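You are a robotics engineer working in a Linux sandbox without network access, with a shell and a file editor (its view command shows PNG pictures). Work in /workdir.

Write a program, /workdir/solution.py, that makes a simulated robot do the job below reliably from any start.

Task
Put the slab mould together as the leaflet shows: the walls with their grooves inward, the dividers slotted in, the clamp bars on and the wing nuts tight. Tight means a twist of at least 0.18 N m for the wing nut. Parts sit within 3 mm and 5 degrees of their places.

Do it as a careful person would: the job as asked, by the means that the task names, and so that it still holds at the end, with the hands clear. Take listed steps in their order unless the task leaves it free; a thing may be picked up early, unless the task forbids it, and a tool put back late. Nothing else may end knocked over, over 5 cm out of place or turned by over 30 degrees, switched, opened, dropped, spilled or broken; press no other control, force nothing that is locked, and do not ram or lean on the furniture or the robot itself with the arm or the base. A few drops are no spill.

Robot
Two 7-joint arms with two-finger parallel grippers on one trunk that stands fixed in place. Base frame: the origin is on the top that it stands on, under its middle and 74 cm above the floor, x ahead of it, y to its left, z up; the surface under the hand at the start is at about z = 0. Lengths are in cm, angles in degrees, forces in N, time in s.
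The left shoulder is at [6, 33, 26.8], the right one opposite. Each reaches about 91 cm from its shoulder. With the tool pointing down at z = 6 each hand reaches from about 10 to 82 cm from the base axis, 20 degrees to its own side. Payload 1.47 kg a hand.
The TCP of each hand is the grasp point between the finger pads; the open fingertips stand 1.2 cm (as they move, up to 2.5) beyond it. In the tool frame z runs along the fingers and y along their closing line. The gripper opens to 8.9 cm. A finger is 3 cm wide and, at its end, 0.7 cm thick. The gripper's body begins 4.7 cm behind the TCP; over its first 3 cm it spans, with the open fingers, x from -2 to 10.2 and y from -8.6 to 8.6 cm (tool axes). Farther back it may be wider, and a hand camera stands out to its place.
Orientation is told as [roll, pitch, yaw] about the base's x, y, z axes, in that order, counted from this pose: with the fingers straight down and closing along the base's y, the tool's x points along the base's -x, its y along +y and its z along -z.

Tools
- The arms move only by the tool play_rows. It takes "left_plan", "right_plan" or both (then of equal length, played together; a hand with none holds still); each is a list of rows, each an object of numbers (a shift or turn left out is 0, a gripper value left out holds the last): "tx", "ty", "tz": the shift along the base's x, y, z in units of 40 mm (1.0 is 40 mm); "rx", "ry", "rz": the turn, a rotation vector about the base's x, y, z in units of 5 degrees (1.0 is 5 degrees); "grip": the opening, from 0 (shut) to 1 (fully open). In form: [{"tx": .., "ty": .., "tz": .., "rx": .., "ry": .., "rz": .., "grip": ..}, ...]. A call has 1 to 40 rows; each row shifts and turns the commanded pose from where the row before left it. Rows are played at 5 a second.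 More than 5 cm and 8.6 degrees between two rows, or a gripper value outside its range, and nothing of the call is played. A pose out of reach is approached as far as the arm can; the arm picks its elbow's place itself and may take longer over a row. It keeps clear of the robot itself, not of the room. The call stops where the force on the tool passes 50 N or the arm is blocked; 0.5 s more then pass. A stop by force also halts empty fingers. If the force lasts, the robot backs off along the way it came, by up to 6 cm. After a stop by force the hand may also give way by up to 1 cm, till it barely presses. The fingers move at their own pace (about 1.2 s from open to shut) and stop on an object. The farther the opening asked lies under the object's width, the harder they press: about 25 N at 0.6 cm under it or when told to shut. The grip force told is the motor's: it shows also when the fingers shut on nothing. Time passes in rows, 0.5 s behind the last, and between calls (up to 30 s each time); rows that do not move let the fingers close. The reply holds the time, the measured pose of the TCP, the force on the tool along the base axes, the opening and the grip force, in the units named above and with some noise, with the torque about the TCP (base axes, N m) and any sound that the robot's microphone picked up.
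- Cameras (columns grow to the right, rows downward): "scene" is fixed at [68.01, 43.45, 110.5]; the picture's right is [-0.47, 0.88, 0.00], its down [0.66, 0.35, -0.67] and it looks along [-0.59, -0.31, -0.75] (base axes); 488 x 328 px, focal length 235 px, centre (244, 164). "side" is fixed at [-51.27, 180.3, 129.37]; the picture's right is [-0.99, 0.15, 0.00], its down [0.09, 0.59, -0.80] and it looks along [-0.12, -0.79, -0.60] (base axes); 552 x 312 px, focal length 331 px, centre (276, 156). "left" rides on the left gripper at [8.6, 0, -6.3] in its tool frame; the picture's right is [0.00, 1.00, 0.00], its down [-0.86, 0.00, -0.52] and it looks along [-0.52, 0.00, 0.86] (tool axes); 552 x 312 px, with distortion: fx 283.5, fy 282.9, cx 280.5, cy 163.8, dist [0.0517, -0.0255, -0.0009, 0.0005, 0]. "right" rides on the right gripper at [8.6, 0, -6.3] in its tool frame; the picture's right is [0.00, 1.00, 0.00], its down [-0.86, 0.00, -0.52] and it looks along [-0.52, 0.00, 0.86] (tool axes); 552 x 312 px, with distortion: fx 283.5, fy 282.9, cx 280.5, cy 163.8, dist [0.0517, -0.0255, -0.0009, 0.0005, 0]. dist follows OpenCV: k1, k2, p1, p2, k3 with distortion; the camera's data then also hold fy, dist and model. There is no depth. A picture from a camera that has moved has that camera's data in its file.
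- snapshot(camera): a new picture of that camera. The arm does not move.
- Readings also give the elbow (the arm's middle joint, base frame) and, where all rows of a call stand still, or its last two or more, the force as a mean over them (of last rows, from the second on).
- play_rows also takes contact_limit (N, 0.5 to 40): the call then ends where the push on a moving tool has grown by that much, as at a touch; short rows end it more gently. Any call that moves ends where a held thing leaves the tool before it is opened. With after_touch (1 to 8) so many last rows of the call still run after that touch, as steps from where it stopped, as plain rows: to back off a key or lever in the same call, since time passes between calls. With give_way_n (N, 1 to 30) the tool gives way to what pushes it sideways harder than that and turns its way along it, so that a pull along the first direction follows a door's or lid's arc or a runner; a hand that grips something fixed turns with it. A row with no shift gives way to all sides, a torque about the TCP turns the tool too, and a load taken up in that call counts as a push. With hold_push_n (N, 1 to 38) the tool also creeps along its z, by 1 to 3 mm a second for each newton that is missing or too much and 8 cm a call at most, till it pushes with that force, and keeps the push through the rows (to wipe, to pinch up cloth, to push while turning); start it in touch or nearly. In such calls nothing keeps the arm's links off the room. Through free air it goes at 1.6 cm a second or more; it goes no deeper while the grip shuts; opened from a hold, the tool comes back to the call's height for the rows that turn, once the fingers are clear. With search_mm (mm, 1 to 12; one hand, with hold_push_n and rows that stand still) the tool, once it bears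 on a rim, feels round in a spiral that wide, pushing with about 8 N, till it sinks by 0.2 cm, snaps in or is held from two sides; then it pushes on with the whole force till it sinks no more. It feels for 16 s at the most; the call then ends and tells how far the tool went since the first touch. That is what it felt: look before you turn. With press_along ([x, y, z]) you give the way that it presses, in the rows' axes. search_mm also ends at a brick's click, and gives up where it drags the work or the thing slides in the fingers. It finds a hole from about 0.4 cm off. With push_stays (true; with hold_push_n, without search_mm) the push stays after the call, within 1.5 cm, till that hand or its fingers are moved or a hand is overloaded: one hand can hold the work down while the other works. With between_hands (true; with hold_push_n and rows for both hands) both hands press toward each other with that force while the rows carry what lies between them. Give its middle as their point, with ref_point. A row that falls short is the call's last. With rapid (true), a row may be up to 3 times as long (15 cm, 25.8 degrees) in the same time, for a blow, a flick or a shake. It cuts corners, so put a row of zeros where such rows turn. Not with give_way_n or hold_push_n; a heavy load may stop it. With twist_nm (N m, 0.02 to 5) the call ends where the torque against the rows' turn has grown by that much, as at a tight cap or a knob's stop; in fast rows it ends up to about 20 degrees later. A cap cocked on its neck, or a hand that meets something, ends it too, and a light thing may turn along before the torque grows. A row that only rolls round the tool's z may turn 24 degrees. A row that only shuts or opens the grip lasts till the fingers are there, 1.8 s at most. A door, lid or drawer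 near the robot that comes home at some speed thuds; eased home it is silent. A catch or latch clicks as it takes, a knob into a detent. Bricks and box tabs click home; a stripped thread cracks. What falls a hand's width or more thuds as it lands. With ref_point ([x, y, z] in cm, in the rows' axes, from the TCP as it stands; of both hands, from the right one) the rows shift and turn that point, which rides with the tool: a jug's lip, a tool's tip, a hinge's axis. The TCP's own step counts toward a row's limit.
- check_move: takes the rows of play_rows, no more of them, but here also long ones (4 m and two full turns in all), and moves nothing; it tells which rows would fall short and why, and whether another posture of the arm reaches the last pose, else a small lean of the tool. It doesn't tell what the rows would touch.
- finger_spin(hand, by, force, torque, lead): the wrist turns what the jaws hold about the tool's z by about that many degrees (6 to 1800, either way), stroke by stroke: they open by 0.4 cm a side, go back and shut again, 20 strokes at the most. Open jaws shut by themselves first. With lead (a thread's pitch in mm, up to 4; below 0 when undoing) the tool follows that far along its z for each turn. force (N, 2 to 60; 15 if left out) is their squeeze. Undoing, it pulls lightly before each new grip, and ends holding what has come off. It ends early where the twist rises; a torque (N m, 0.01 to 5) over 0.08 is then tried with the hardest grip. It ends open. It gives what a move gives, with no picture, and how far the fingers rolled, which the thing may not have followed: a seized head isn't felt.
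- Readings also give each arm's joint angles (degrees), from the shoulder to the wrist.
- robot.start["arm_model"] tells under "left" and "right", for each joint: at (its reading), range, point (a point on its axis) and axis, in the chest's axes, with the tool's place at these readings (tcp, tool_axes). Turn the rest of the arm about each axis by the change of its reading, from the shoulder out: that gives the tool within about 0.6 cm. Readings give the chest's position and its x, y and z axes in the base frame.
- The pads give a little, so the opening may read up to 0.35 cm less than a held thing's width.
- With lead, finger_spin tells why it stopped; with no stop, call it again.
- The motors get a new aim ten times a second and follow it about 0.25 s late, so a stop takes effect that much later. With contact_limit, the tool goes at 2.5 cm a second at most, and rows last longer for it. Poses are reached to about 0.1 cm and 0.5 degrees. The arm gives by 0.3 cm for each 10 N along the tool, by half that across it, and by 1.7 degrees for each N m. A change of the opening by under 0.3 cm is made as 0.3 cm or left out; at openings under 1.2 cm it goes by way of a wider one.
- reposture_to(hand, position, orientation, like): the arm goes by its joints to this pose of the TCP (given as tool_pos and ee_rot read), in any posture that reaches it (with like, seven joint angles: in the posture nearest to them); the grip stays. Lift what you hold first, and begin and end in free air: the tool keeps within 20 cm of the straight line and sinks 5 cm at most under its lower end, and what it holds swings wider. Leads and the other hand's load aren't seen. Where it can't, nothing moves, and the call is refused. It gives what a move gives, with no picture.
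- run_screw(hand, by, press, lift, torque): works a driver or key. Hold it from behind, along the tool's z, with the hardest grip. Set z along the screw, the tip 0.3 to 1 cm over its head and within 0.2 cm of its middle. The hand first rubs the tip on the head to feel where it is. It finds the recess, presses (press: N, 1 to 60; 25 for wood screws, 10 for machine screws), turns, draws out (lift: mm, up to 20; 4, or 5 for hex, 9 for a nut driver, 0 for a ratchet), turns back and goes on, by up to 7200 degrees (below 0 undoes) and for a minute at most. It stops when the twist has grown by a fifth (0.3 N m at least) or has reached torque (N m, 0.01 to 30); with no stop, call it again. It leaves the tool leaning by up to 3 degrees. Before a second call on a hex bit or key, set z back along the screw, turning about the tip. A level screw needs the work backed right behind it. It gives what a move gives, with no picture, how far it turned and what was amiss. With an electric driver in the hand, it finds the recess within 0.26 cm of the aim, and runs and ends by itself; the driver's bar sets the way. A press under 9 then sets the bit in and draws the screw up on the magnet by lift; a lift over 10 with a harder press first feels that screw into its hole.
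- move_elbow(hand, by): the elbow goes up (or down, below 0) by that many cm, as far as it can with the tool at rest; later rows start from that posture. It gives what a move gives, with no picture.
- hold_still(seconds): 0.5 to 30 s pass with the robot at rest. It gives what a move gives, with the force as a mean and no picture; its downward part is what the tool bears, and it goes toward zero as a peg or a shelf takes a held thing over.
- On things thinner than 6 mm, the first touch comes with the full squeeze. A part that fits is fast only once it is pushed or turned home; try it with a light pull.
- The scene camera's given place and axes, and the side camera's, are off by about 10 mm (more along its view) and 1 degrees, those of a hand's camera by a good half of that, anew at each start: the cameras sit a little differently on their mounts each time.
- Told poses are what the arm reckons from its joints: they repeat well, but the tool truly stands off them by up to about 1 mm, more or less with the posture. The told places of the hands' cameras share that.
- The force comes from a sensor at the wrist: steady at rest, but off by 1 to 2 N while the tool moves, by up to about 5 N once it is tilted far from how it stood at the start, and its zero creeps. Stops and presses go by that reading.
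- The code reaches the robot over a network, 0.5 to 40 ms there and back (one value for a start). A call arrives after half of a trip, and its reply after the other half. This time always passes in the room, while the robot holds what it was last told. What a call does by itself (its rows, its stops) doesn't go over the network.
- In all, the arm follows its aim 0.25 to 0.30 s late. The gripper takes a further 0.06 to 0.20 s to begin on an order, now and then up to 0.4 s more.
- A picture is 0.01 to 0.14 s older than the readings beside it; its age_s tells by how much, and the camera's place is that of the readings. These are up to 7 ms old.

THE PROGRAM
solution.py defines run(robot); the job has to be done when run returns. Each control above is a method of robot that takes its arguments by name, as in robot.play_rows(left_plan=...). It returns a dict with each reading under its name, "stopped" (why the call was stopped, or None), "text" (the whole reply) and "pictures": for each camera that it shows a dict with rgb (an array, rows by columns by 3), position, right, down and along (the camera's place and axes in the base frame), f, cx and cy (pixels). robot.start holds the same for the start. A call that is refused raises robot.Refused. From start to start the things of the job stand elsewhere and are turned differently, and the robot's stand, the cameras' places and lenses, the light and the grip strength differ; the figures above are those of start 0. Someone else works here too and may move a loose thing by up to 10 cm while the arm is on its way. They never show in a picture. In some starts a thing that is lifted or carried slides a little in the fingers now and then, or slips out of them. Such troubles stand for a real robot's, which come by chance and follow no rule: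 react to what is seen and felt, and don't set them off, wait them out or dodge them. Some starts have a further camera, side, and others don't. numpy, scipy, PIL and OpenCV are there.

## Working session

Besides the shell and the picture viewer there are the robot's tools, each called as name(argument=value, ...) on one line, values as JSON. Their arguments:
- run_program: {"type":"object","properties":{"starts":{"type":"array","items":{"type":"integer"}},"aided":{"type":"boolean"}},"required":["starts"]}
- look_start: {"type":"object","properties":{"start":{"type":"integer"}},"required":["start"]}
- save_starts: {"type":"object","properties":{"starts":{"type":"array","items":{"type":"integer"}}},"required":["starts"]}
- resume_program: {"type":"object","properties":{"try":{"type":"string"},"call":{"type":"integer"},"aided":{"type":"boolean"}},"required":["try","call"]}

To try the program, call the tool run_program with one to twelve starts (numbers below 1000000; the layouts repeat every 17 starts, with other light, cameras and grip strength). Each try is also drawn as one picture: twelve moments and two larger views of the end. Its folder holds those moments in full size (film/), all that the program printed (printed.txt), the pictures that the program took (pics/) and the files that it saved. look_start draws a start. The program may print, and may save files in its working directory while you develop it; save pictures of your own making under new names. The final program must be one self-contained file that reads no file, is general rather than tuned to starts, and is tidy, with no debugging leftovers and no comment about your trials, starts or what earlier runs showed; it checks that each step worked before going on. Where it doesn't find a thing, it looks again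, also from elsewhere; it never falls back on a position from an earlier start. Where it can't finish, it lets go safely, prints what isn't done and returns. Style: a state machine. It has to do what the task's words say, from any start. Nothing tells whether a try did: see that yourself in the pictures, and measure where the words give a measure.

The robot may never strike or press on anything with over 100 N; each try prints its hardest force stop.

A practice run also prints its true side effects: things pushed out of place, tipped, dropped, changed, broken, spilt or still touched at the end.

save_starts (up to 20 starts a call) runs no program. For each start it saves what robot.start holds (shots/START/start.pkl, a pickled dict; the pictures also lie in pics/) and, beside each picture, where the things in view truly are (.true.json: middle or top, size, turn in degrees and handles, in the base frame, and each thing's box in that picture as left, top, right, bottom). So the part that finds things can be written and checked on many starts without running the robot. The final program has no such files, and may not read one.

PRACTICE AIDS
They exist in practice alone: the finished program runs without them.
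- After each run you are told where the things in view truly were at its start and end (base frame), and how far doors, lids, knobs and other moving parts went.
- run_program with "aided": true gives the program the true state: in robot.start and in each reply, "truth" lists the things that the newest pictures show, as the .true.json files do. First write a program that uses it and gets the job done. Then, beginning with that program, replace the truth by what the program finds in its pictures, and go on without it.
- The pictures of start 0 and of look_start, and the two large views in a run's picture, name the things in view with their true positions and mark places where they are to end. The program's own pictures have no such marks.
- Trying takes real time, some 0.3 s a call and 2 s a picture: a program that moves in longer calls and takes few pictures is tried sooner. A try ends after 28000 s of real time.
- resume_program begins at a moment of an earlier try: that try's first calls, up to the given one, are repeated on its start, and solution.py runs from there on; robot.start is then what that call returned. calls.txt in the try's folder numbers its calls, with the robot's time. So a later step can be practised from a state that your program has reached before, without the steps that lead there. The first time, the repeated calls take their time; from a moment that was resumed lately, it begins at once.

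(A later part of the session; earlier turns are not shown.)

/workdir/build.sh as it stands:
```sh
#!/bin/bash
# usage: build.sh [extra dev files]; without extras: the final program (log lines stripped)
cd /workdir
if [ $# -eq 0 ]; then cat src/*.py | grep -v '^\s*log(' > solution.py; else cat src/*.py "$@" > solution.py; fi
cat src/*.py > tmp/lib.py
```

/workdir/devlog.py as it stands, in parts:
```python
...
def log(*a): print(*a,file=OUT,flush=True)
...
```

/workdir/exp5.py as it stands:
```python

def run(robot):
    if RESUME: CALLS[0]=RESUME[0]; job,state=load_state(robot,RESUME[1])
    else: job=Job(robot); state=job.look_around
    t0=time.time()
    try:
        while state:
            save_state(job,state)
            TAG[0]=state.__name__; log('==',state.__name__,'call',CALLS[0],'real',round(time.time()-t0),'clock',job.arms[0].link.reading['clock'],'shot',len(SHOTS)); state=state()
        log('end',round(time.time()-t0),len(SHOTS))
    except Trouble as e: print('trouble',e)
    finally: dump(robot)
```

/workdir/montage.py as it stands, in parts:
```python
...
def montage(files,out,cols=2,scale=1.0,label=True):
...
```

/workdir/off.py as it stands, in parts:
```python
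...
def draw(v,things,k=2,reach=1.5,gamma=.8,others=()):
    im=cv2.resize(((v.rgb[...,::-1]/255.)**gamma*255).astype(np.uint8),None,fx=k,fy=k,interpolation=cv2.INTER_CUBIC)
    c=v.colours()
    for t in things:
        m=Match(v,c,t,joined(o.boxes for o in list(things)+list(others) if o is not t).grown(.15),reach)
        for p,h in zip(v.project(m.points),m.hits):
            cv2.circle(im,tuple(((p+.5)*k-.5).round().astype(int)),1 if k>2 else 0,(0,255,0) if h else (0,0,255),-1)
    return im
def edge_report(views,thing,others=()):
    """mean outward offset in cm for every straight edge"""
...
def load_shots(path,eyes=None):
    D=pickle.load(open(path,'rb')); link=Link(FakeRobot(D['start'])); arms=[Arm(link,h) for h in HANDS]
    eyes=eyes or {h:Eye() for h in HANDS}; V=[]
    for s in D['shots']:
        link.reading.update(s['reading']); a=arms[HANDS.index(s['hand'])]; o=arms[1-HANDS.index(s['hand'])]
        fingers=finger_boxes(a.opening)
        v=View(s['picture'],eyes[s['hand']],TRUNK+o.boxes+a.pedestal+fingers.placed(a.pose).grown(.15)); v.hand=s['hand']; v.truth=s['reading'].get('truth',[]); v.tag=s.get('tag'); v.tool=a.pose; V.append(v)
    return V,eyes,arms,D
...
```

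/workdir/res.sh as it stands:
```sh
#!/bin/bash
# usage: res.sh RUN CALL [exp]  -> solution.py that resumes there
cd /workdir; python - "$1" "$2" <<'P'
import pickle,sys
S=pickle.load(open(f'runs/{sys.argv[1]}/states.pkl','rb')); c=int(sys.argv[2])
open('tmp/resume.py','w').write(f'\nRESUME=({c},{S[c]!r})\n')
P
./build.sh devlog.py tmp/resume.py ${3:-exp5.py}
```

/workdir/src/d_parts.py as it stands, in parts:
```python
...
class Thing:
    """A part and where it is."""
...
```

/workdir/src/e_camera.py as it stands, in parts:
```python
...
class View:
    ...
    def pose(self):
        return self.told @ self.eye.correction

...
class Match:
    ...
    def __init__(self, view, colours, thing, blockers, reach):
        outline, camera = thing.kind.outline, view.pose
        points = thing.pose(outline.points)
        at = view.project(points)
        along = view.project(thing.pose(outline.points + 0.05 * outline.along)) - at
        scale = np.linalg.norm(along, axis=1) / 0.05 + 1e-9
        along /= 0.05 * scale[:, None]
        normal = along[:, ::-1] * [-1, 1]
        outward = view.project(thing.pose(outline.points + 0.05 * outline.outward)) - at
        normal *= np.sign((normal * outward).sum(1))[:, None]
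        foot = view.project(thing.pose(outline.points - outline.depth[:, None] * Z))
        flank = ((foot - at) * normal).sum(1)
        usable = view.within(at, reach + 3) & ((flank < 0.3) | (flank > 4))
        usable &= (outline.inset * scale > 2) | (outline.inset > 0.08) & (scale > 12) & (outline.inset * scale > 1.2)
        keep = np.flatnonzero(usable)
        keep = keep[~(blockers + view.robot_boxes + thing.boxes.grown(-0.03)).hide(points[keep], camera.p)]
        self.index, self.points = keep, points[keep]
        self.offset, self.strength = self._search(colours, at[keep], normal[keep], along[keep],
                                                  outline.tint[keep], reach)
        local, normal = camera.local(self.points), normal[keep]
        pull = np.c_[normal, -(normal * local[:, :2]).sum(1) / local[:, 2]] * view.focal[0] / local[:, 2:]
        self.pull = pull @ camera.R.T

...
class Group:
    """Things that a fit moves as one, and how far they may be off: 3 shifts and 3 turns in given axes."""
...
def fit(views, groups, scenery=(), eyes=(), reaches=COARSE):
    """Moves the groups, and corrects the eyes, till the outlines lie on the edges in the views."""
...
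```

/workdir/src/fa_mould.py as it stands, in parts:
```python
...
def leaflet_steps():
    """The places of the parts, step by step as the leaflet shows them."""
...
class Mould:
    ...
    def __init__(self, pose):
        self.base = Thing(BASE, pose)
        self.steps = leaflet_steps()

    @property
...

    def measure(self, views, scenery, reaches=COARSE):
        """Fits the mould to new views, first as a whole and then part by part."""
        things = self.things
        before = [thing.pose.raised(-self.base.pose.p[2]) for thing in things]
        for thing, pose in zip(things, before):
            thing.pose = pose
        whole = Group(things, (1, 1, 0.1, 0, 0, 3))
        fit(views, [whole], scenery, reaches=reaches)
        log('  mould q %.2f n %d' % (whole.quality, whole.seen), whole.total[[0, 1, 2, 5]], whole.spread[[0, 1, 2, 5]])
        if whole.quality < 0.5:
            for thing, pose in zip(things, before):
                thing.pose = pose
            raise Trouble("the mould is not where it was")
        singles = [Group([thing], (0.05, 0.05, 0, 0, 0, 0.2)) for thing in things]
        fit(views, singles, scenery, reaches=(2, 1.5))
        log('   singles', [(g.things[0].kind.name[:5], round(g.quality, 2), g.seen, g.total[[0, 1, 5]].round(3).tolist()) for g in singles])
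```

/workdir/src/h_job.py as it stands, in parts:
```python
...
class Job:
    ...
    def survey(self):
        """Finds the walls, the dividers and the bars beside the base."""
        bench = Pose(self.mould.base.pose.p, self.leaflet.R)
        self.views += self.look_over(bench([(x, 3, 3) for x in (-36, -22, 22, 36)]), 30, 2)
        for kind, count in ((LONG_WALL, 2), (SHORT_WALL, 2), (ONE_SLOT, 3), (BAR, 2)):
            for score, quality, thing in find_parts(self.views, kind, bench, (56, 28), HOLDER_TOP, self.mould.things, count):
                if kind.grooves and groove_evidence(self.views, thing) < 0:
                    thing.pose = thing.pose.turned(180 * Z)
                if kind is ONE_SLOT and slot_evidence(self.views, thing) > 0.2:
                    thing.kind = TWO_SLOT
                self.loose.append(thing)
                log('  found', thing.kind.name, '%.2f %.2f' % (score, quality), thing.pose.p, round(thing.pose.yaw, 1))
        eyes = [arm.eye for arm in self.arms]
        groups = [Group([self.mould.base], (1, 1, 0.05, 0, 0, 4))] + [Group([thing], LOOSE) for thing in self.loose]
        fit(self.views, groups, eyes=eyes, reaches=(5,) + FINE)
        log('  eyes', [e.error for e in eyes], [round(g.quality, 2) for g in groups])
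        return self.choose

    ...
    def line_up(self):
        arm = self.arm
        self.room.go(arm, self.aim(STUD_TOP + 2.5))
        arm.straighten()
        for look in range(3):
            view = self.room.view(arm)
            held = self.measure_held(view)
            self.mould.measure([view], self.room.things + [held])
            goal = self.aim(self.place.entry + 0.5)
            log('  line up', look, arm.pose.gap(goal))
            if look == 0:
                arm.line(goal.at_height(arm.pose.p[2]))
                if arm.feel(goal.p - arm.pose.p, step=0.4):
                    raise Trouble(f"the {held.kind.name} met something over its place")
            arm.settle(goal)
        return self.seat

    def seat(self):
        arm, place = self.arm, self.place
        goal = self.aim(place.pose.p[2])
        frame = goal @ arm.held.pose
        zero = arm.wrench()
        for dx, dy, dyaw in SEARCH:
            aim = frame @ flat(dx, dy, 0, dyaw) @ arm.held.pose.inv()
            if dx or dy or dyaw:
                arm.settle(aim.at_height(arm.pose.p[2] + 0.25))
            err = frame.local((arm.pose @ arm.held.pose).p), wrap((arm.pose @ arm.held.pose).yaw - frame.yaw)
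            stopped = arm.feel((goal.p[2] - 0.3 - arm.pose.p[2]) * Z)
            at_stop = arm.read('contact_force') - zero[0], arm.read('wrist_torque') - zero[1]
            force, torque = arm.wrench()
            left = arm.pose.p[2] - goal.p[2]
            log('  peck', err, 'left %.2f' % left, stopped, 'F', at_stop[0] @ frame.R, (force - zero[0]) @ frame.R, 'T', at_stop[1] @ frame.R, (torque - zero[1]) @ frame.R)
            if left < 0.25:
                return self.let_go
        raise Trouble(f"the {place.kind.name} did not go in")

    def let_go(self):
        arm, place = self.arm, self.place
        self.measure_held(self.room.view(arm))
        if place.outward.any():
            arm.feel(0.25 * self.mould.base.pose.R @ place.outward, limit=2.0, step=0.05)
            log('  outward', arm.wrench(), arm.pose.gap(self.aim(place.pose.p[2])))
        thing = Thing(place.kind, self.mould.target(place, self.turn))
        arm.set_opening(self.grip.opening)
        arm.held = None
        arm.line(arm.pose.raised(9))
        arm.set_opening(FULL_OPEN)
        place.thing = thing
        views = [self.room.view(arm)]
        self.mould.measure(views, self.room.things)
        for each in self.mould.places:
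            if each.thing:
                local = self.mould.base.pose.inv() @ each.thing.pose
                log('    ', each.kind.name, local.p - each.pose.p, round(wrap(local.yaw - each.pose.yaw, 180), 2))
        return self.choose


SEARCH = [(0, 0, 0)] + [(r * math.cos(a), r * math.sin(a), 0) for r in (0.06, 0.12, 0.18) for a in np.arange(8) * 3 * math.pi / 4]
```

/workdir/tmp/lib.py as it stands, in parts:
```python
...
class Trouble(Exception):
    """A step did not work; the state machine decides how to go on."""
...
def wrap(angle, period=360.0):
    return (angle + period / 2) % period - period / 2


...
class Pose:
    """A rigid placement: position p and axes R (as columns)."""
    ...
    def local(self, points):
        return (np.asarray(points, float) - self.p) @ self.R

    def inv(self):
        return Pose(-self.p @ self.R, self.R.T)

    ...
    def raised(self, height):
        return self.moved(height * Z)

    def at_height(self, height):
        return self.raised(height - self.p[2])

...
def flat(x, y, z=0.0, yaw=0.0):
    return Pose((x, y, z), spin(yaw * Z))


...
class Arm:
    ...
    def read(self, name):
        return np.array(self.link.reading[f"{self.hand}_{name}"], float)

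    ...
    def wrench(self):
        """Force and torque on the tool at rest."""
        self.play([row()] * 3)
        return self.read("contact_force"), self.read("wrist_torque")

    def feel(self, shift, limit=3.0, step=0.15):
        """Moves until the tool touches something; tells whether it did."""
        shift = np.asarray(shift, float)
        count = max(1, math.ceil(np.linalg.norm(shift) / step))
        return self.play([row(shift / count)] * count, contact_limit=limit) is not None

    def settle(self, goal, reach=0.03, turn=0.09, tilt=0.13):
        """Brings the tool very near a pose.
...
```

View /workdir/tmp/m1.png

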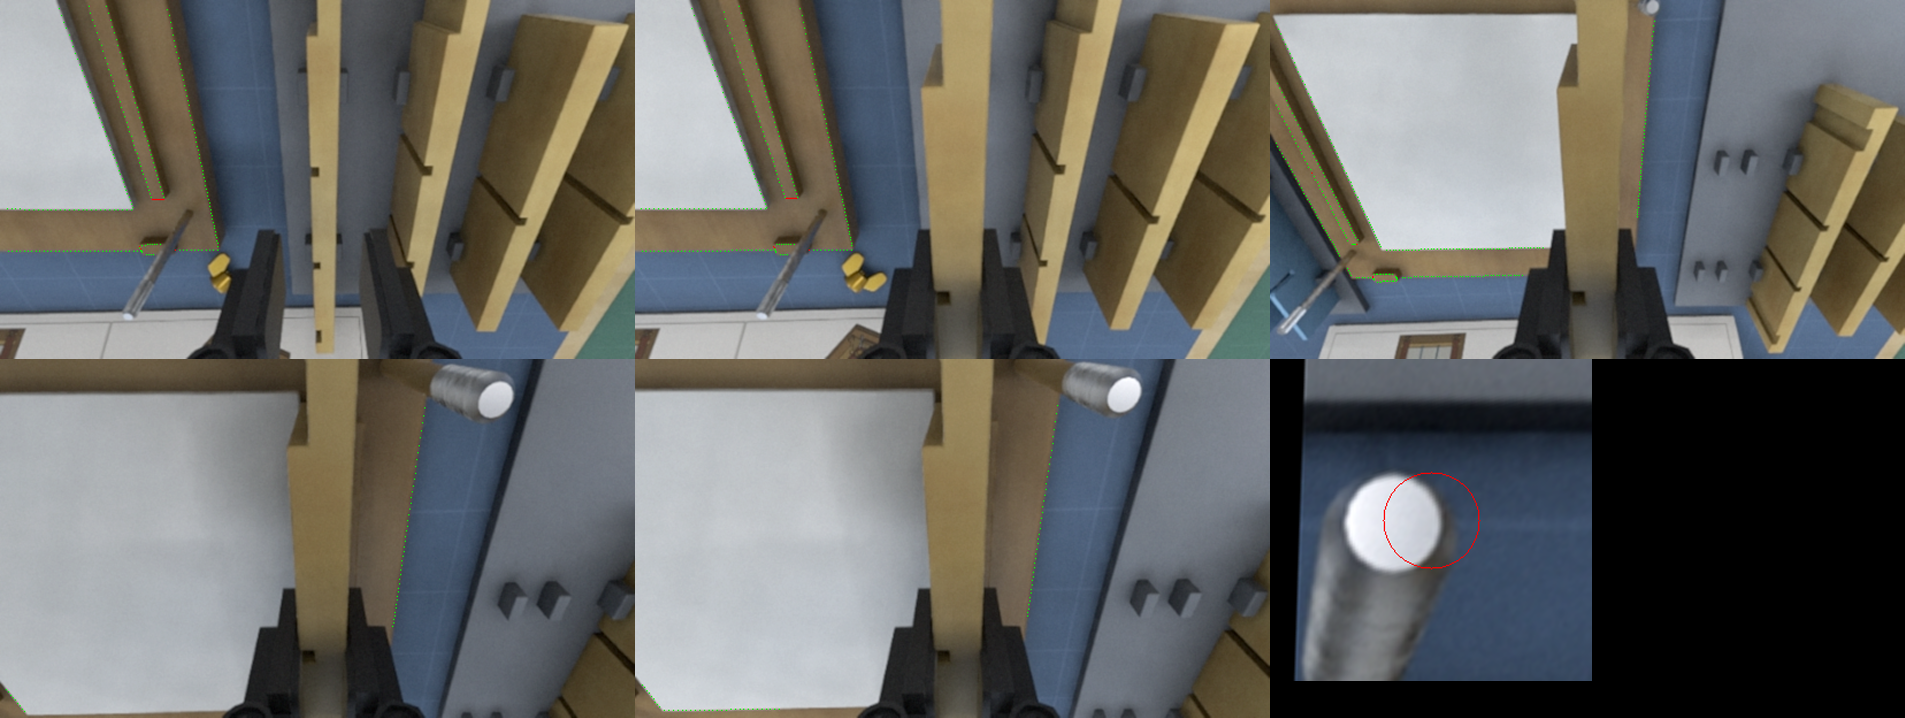

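```bash
cd /workdir; python - <<'E'
def sub(f,a,b,n=1):
    s=open(f).read(); assert a in s,(f,a); open(f,'w').write(s.replace(a,b) if n==0 else s.replace(a,b,n))
sub('src/e_camera.py','((flank < 0.3) | (flank > 4))','((flank < 0.3) | (flank > 4) | (scale > 15))')
s=open('src/fa_mould.py').read(); a=s.index('    def measure(')
s=s[:a]+'''    def measure(self, views, scenery, doubt=1.0):
        """Fits the mould to new views, first as a whole and then part by part."""
        things = [Thing(thing.kind, thing.pose.raised(self.level - self.base.pose.p[2])) for thing in self.things]
        scenery = [thing for thing in scenery if thing not in self.things]
        whole = Group(things, (doubt, doubt, 0.08, 0.07, 0.07, 3 * doubt))
        fit(views, [whole], scenery)
        log('  mould q %.2f n %d' % (whole.quality, whole.seen), whole.total, whole.spread)
        if whole.quality < 0.5:
            raise Trouble("the mould is not where it was")
        singles = [Group([thing], (0.05, 0.05, 0, 0, 0, 0.2)) for thing in things]
        fit(views, singles, scenery, reaches=(2, 1.5))
        log('   singles', [(g.things[0].kind.name[:5], round(g.quality, 2), g.seen, g.total[[0, 1, 5]].round(3).tolist()) for g in singles])
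        for known, thing in zip(self.things, things):
            height = known.pose.p[2] - self.base.pose.p[2] + things[0].pose.p[2]
            thing.pose = flat(*thing.pose.p[:2], height, thing.pose.yaw)
        for known, thing in zip(self.things, things):
            known.pose = thing.pose
'''
s=s.replace('''        self.steps = leaflet_steps()
''','''        self.level = 0.0
        self.steps = leaflet_steps()
''')
open('src/fa_mould.py','w').write(s)
s=open('src/h_job.py').read()
s=s.replace('''        log('  eyes',''','''        self.mould.level = self.mould.base.pose.p[2]
        log('  eyes',''').replace("[Group([self.mould.base], (1, 1, 0.05, 0, 0, 4))] + [","[Group([self.mould.base], (1, 1, 0.1, 0, 0, 4))] + [")
s=s.replace("self.mould.measure([view], self.room.things + [held])","self.mould.measure([view], self.room.things + [held], 0.15 if look else 1.0)")
a=s.index('    def seat(self)'); b=s.index('    def let_go')
s=s[:a]+'''    def seat(self):
        arm, place = self.arm, self.place
        goal = self.aim(place.pose.p[2])
        frame = goal @ arm.held.pose
        entry = place.entry - place.pose.p[2]
        zero = arm.wrench()

        def left():
            return arm.pose.p[2] - goal.p[2]

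        for dx, dy, dyaw in SEARCH:
            aim = frame @ flat(dx, dy, 0, dyaw) @ arm.held.pose.inv()
            if dx or dy or dyaw:
                arm.settle(aim.at_height(arm.pose.p[2] + 0.25))
            err = frame.local((arm.pose @ arm.held.pose).p)
            stopped = left() > entry - 0.3 and arm.feel((entry - 0.45 - left()) * Z, limit=1.0, step=0.06)
            log('   entered' if not stopped else '   blocked', left() - entry)
            if not stopped:
                stopped = arm.feel((-0.4 - left()) * Z, limit=4.0)
            at_stop = arm.read('contact_force') - zero[0], arm.read('wrist_torque') - zero[1]
            force, torque = arm.wrench()
            log('  peck', err, frame.local((arm.pose @ arm.held.pose).p), round(wrap((arm.pose @ arm.held.pose).yaw - frame.yaw), 2), stopped, 'F', at_stop[0] @ frame.R, (force - zero[0]) @ frame.R, 'T', at_stop[1] @ frame.R, (torque - zero[1]) @ frame.R)
            if left() < 0.25:
                return self.let_go
        raise Trouble(f"the {place.kind.name} did not go in")

'''+s[b:]
open('src/h_job.py','w').write(s)
E
./build.sh devlog.py exp5.py
```

```text
(no output)
```

run_program(starts=[0], aided=true)

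```text
start 0: the program ran to its end; ended at 490 s after 277 calls; force stops 0; side effects: none; picture: runs/014_start0/film.png
truly, at the start (base frame, cm): slab mould base middle [28.8, -4.2, 4.7], turned 179.0 degrees; long wall middle [35.9, 20.0, 3.3], turned -180.0 degrees; short wall middle [35.9, 30.0, 3.3], turned -180.0 degrees; one-slot divider middle [35.9, -23.9, 3.0], turned -180.0 degrees; clamp bar middle [32.9, -32.4, 1.4], turned -180.0 degrees; long wall middle [35.9, 15.0, 3.3], turned -180.0 degrees; short wall middle [35.9, 25.0, 3.3], turned -180.0 degrees; one-slot divider middle [35.9, -27.6, 3.0], turned -180.0 degrees; clamp bar middle [32.9, -37.6, 1.4], turned -180.0 degrees; two-slot divider middle [35.9, -20.2, 3.0], turned -180.0 degrees; wing nut middle [45.4, 34.6, 0.6], turned 52.0 degrees; wing nut middle [44.7, 7.8, 0.6], turned -144.0 degrees; wing nut middle [36.7, 36.7, 0.6], turned 69.0 degrees; parts holder middle [32.9, -29.2, 1.0], turned -90.0 degrees; leaflet middle [58.6, -2.1, 13.3], turned -90.0 degrees; parts holder middle [32.9, 22.5, 1.0], turned -90.0 degrees
truly, at the end (base frame, cm): slab mould base middle [28.8, -4.2, 4.7], turned 179.0 degrees; long wall middle [28.7, -13.0, 4.5], turned 0.0 degrees; short wall middle [35.9, 30.0, 3.3], turned -180.0 degrees; one-slot divider middle [35.9, -23.9, 3.0], turned -180.0 degrees; clamp bar middle [32.9, -32.4, 1.4], turned -180.0 degrees; long wall middle [28.9, 4.6, 4.5], turned 179.0 degrees; short wall middle [36.0, 16.9, 2.6], turned 170.0 degrees; one-slot divider middle [35.9, -27.6, 3.0], turned -180.0 degrees; clamp bar middle [32.9, -37.6, 1.4], turned -180.0 degrees; two-slot divider middle [35.9, -20.2, 3.0], turned -180.0 degrees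; wing nut middle [45.4, 34.6, 0.6], turned 52.0 degrees; wing nut middle [44.7, 7.8, 0.6], turned -144.0 degrees; wing nut middle [36.7, 36.7, 0.6], turned 69.0 degrees; parts holder middle [32.9, 22.5, 1.0], turned -90.0 degrees; leaflet middle [58.6, -2.1, 13.3], turned -90.0 degrees
trouble the right hand did not arrive: stopped in row 9 (right hand): the held thing left the tool; the commanded pose is now the measured one
```

```bash
cd /workdir; sed -n '/== choose/,$p' runs/014_start0/out.txt | grep -v reposture | sed 's/array//g; s/  */ /g' | cut -c1-240
```

```text
== choose call 114 real 158 clock 225.3 shot 32
 choose long wall 0.48275957472202247 right [ 1.6 -0. 4.825] 0.0 [35.918 14.979 0.7 ] [0. 8.8 2. ] 0
== pick_up call 114 real 159 clock 225.3 shot 32
 before pick q 1.00 n 235 [-0.027 0.033 0.044 0. -0. 0.027] [0.009 0.002 0.011 0. 0. 0.023]
 gripped 1.19 (([0.1, 0.1, 0.6]), ([ 0.05, -0.08, 0.03])) (([ 0.051, -0.016, 0.037]), ([-0.181, 0.056, -0.305]))
 held free q 0.98 n 81 [ 0.119 0.084 0.05 -0. -1.077 0.058] [0.009 0.005 0.017 0. 0.257 0.044]
 held tight q 0.78 [ 0.067 0.086 0. -0. -0. 0.095]
 lifted 1.19 (([-0.2, -0.3, -0.5]), ([ 0.06, -0.02, 0.01]))
 held free q 0.96 n 80 [-0.008 -0.02 0.053 -0. -0.846 0.013] [0.009 0.005 0.016 0. 0.268 0.047]
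 held tight q 0.84 [-0.055 -0.017 0. -0. -0. 0.017]
== line_up call 127 real 182 clock 260.4 shot 35
 held free q 0.72 n 82 [ 0.062 -0.03 0.067 -0. -0.583 0.028] [0.013 0.005 0.011 0. 0.335 0.049]
 held tight q 0.64 [ 0.018 -0.027 0. 0. -0. 0.029]
 mould q 0.99 n 457 [-0.001 0.041 0.042 0.027 -0.054 0.032] [0.004 0.005 0.007 0.049 0.032 0.029]
 singles [('base', 0.99, 457, [-0.0, 0.0, 0.002])]
 line up 0 (([ 0.004, 0.033, -8.537]), ([ 0.299, -0.06 , -0.231]))
 held free q 0.88 n 80 [ 0.06 0.032 0.045 -0. -1.413 0.02 ] [0.01 0.005 0.016 0. 0.272 0.048]
 held tight q 0.74 [-0.004 0.02 0. -0. -0. 0.156]
 mould q 0.99 n 102 [ 0.018 -0.046 0.043 -0.005 0.001 -0.02 ] [0.006 0.006 0.012 0.069 0.066 0.047]
 singles [('base', 1.0, 101, [-0.0, -0.0, -0.002])]
 line up 1 (([ 0.011, -0.013, -0.016]), ([ 0.199, -0.06 , -0.208]))
 held free q 0.88 n 81 [ 0.105 0.012 0.028 -0. -1.282 -0.075] [0.01 0.005 0.017 0. 0.28 0.047]
 held tight q 0.84 [ 0.05 0.002 0. -0. -0. 0.037]
 mould q 1.00 n 83 [-0.042 0.007 0.021 0.002 -0.006 -0.017] [0.007 0.006 0.013 0.07 0.068 0.06 ]
 singles [('base', 1.0, 83, [-0.0, -0.0, -0.004])]
 line up 2 (([ 0.033, 0.016, -0.008]), ([-0.199, 0.048, -0.067]))
== seat call 162 real 230 clock 303.5 shot 38
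 entered -0.5624092842313555
 peck [-0.011 0.046 1.319] [-0.021 0.023 0.019] 0.07 True F [0.299 0.104 1.5 ] [0.297 0.204 1. ] T [ 0.027 0.19 -0.04 ] [ 0. -0.01 -0.01]
== let_go call 166 real 240 clock 311.4 shot 38
 held free q 0.93 n 81 [ 0.036 -0.016 0.055 -0. -1.075 -0.095] [0.01 0.005 0.013 0. 0.251 0.046]
 held tight q 0.79 [-0.019 -0.024 0. -0. -0. 0.014]
 outward (([-0.4, -0.3, 0.6]), ([0.08, 0.09, 0.06])) (([-0.036, -0.008, -0.008]), ([ 0.101, 0.042, -0.08 ]))
 mould q 0.92 n 756 [ 0.021 0.01 0.033 0.059 -0.026 -0.109] [0.004 0.003 0.006 0.022 0.03 0.019]
 singles [('base', 0.9, 527, [-0.002, 0.001, 0.126]), ('long ', 0.96, 233, [-0.015, 0.004, -0.121])]
 long wall [ 0.035 -0.007 0. ] -0.25
== choose call 173 real 246 clock 318.4 shot 40
 choose long wall 1.2851500868487176 left [-1.6 0. 4.825] 0.0 [35.928 19.974 0.697] [ 0. -8.8 2. ] 0
== pick_up call 173 real 246 clock 318.4 shot 40
 before pick q 1.00 n 242 [ 0.008 0.004 0.033 -0. -0. -0.017] [0.009 0.002 0.011 0. 0. 0.02 ]
 gripped 1.19 (([ 0.1, -0.6, 0.5]), ([ 0.09, -0.02, 0. ])) (([ 0.025, -0.028, -0.123]), ([ 0.179, 0.244, -0.027]))
 held free q 0.91 n 92 [ 0.005 -0.012 -0.04 -0. 1.823 -0.221] [0.006 0.005 0.015 0. 0.306 0.049]
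 held tight q 0.84 [ 0.017 -0.01 0. -0. 0. -0.212]
 lifted 1.19 (([ 0.1, -0.6, -0.9]), ([ 0.1 , -0.01, 0.01]))
 held free q 0.91 n 92 [-0.009 -0.005 -0.015 -0. 1.125 -0.06 ] [0.005 0.005 0.02 0. 0.333 0.049]
 held tight q 0.88 [-0.001 -0.008 0. -0. 0. -0.094]
== line_up call 193 real 270 clock 357.9 shot 43
 held free q 0.71 n 95 [ 0.062 -0.047 0.068 -0. -1.252 -0.07 ] [0.008 0.006 0.015 0. 0.498 0.054]
 held tight q 0.70 [ 0.061 -0.047 0. -0. 0. -0.043]
 mould q 1.00 n 364 [-0.002 -0.019 0.033 0.039 0.006 -0.054] [0.005 0.005 0.008 0.057 0.04 0.036]
 singles [('base', 1.0, 224, [-0.002, 0.004, 0.028]), ('long ', 1.0, 139, [-0.022, 0.006, 0.055])]
 line up 0 (([-0.035, 0.005, -8.506]), ([-0.1 , 0.044, -0.093]))
 held free q 0.90 n 96 [-0.015 0.025 -0.26 -0. 3.206 -0.019] [0.006 0.005 0.017 0. 0.32 0.047]
 held tight q 0.77 [-0.069 0.021 -0. -0. -0. -0.07 ]
 mould q 0.92 n 106 [-0.038 0.006 0.042 -0.002 0. 0.099] [0.008 0.009 0.016 0.067 0.068 0.055]
 singles [('base', 0.95, 106, [0.0, 0.001, 0.005]), ('long ', 0.0, 0, [0.0, 0.0, 0.0])]
 line up 1 (([ 0.022, -0.023, 0.044]), ([-0. , -0.056, 0.182]))
 held free q 0.88 n 96 [ 0.041 -0.027 -0.271 -0. 3.165 0.038] [0.006 0.005 0.017 0. 0.331 0.048]
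 held tight q 0.77 [-0.016 -0.032 -0. -0. -0. -0.018]
 mould q 0.97 n 107 [-0.013 -0.025 0.039 0.003 0.004 -0.002] [0.008 0.009 0.016 0.067 0.068 0.058]
 singles [('base', 0.97, 107, [0.0, -0.0, -0.002]), ('long ', 0.0, 0, [0.0, 0.0, 0.0])]
 line up 2 (([ 0.024, 0.004, -0.01 ]), ([-0. , -0.056, -0.004]))
== seat call 216 real 300 clock 390.7 shot 46
 blocked -0.2404608176637577
 peck [-0.009 -0.034 1.298] [-0.039 -0.037 0.568] -0.1 True F [ 0.301 -0.096 -0.1 ] [0.2 0.003 0.3 ] T [-0.02 0.03 -0.02] [-0.02 0.02 -0.01]
 entered -0.34046081766375824
 peck [ 0.09 -0.02 0.781] [ 0.048 -0.036 0.283] -0.1 True F [-0.194 -0.503 0.7 ] [-0.101 0.099 2.2 ] T [-0.03 -0.03 -0.06] [ 0.003 -0.21 0.01 ]
 blocked -0.35046081766375803
 peck [-0.021 0.038 0.561] [-0.068 0.045 0.585] 0.0 True F [ 0.318 -1.396 -0.2 ] [ 0.131 -2.399 0.7 ] T [-0.02 0.03 -0.12] [-0.139 -0.102 -0.24 ]
 entered -0.3804608176637583
 peck [-0.011 -0.018 0.813] [-0.003 -0.051 0.236] -0.1 True F [0.099 0.101 1. ] [0.196 0.303 0.8 ] T [-0.01 -0.03 -0.03] [-0.01 -0.02 -0.02]
== let_go call 247 real 340 clock 431.9 shot 46
 held free q 0.90 n 94 [ 0.036 0.037 -0.3 -0. 2.552 0.106] [0.005 0.005 0.011 0. 0.315 0.047]
 held tight q 0.74 [-0.044 0.033 -0. 0. -0. 0.057]
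 outward (([ 0. , -0.1, 0.5]), ([ 0.14, -0.13, 0.01])) (([ 0.047, 0.051, -0.23 ]), ([-0.298, 0.246, 0.04 ]))
 mould q 0.93 n 700 [0.012 0.011 0.052 0.025 0.031 0.12 ] [0.005 0.003 0.006 0.026 0.034 0.018]
 singles [('base', 0.85, 323, [-0.002, 0.004, -0.147]), ('long ', 1.0, 133, [-0.012, -0.005, -0.093]), ('long ', 1.0, 238, [0.0, 0.005, 0.11])]
 long wall [ 0.057 -0.018 0. ] -0.17
 long wall [0.026 0. 0. ] 0.26
== choose call 254 real 347 clock 439.7 shot 48
 choose short wall 0.916418189462283 right [ 1.5 -0. 4.825] 0.0 [35.922 24.977 0.701] [9. 0. 2.] 0
== pick_up call 254 real 348 clock 439.7 shot 48
 before pick q 1.00 n 185 [-0.033 0.043 0.024 0. -0. 0.087] [0.005 0.003 0.01 0. 0. 0.03 ]
 gripped 1.19 (([-0.6, 0. , 1.2]), ([ 0.04, -0.09, 0.04])) (([ 0.016, -0.005, -0.022]), ([-0.236, -0.205, -0.04 ]))
 held free q 1.00 n 60 [0.045 0.069 0.208 0. 0.79 0.007] [0.01 0.006 0.064 0. 0.734 0.072]
 held tight q 0.87 [ 0.024 0.057 0. 0. -0. 0.145]
 lifted 1.19 (([-0.6, -0.5, 0.3]), ([ 0.09, -0.07, 0.01]))
 held free q 1.00 n 60 [ 0.013 0.02 0.197 -0. 1.372 -0.079] [0.01 0.007 0.067 0. 0.784 0.076]
 held tight q 0.97 [ 0.009 0.014 0. 0. -0. -0.017]
== line_up call 276 real 380 clock 487.9 shot 51
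 TROUBLE the right hand did not arrive: stopped in row 9 (right hand): the held thing left the tool; the commanded pose is now the measured one
 from [ 57.2 40.5 9.7 76.8 -7.3 63.4 -112.2] goal [37.857 -2.86 16.703] [ 43.336 -1.716 0. 129.571 0.196 51.987 -45.758]
 at right [35.63 14.97 16.73] [ 0.4 0.1 -32.4] [ 53.3 20.8 5.7 100.2 -2.3 58.7 -87.8] F [-0.9 -0.1 1. ] T [ 0.02 -0.13 0.01] w 0.0 20.2
 [14.68, -20.4, 52.3] | right joints allow a turn about the tool's z of: [300.0, -90.0] | chest position: [0.01, 0.0, 26.81] | chest axes: [[1.0, 0.0, 0.0], [0.0, 1.0, 0.0], [0.0, 0.0, 1.0]] | heard: thud | stopped in row 9 (right hand): th
```

```bash
cd /workdir
cat >> off.py <<'E'
import base64,zlib,io
def state_of(run,call,link=None):
    S=pickle.load(open(f'runs/{run}/states.pkl','rb'))
    class U(pickle.Unpickler):
        def persistent_load(s,k): return link if k=='link' else None if k=='view' else globals()[k]
    return U(io.BytesIO(zlib.decompress(base64.b64decode(S[call])))).load()[0]
def load_run(run,call):
    job=state_of(run,call); V,eyes,arms,D=load_shots(f'runs/{run}/shots.pkl',{a.hand:a.eye for a in job.arms})
    for a in job.arms: a.link=arms[0].link
    return V,job
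E
cat > t7.py <<'E'
exec(open('off.py').read())
ims=[]
for call,ids in ((127,(33,34,35,37)),(193,(41,42,43,45))):
    V,job=load_run('014_start0',call); held=job.arm.held
    for i in ids:
        v=V[i]; t=Thing(held.kind,v.tool@held.pose); g=Group([t],(1,.1,0,0,0,.3),Pose(v.tool.p,t.pose.R)); fit([v],[g]); 
        ims.append(draw(v,[t],3)[:,560:1100]); print(i,g.total); edge_report([v],t)
montage(ims,'tmp/m1.png',4,.85)
E
python t7.py
```

```text
33 [ 0.055  0.016  0.    -0.    -0.    -0.013]
  n [ 0. -1.] at 0.58 z 5.0 N 25 cm 0.022 px 0.88 mad 0.24
  n [0. 1.] at 0.18 z 5.0 N 27 cm 0.004 px 0.19 mad 0.22
  n [0. 1.] at 0.58 z 5.0 N 20 cm 0.004 px 0.19 mad 0.27
34 [ 0.    -0.001  0.    -0.    -0.     0.005]
  n [ 0. -1.] at 0.58 z 5.0 N 25 cm 0.019 px 0.81 mad 0.21
  n [0. 1.] at 0.18 z 5.0 N 27 cm 0.006 px 0.28 mad 0.13
  n [0. 1.] at 0.58 z 5.0 N 20 cm 0.006 px 0.24 mad 0.29
35 [ 0.018 -0.027  0.     0.    -0.     0.029]
  n [ 0. -1.] at 0.58 z 5.0 N 23 cm 0.015 px 0.66 mad 0.33
  n [0. 1.] at 0.18 z 5.0 N 24 cm 0.003 px 0.11 mad 0.20
  n [0. 1.] at 0.58 z 5.0 N 9 cm 0.011 px 0.41 mad 0.11
37 [ 0.064 -0.002  0.    -0.    -0.     0.201]
  n [ 0. -1.] at 0.58 z 5.0 N 25 cm 0.017 px 0.72 mad 0.23
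  n [0. 1.] at 0.18 z 5.0 N 26 cm 0.008 px 0.34 mad 0.25
  n [0. 1.] at 0.58 z 5.0 N 20 cm -0.004 px -0.15 mad 0.43
41 [ 0.001  0.005  0.    -0.     0.     0.065]
  n [ 0. -1.] at 0.58 z 5.0 N 26 cm 0.015 px 0.58 mad 0.20
  n [0. 1.] at 0.18 z 5.0 N 27 cm 0.004 px 0.19 mad 0.10
  n [0. 1.] at 0.58 z 5.0 N 23 cm 0.004 px 0.14 mad 0.21
42 [-0.    -0.     0.    -0.     0.    -0.003]
  n [ 0. -1.] at 0.58 z 5.0 N 26 cm 0.010 px 0.38 mad 0.24
  n [0. 1.] at 0.18 z 5.0 N 27 cm 0.002 px 0.12 mad 0.18
  n [0. 1.] at 0.58 z 5.0 N 23 cm 0.002 px 0.10 mad 0.26
43 [ 0.061 -0.047  0.    -0.     0.    -0.043]
  n [ 0. -1.] at 0.58 z 5.0 N 27 cm 0.011 px 0.39 mad 0.34
  n [0. 1.] at 0.18 z 5.0 N 27 cm 0.006 px 0.19 mad 0.16
  n [0. 1.] at 0.58 z 5.0 N 18 cm -0.012 px -0.60 mad 1.08
45 [-0.025 -0.057 -0.    -0.    -0.    -0.123]
  n [ 0. -1.] at 0.58 z 5.0 N 26 cm -0.002 px -0.07 mad 0.39
  n [0. 1.] at 0.18 z 5.0 N 26 cm 0.005 px 0.25 mad 0.20
  n [0. 1.] at 0.58 z 5.0 N 23 cm -0.008 px -0.26 mad 0.21
```

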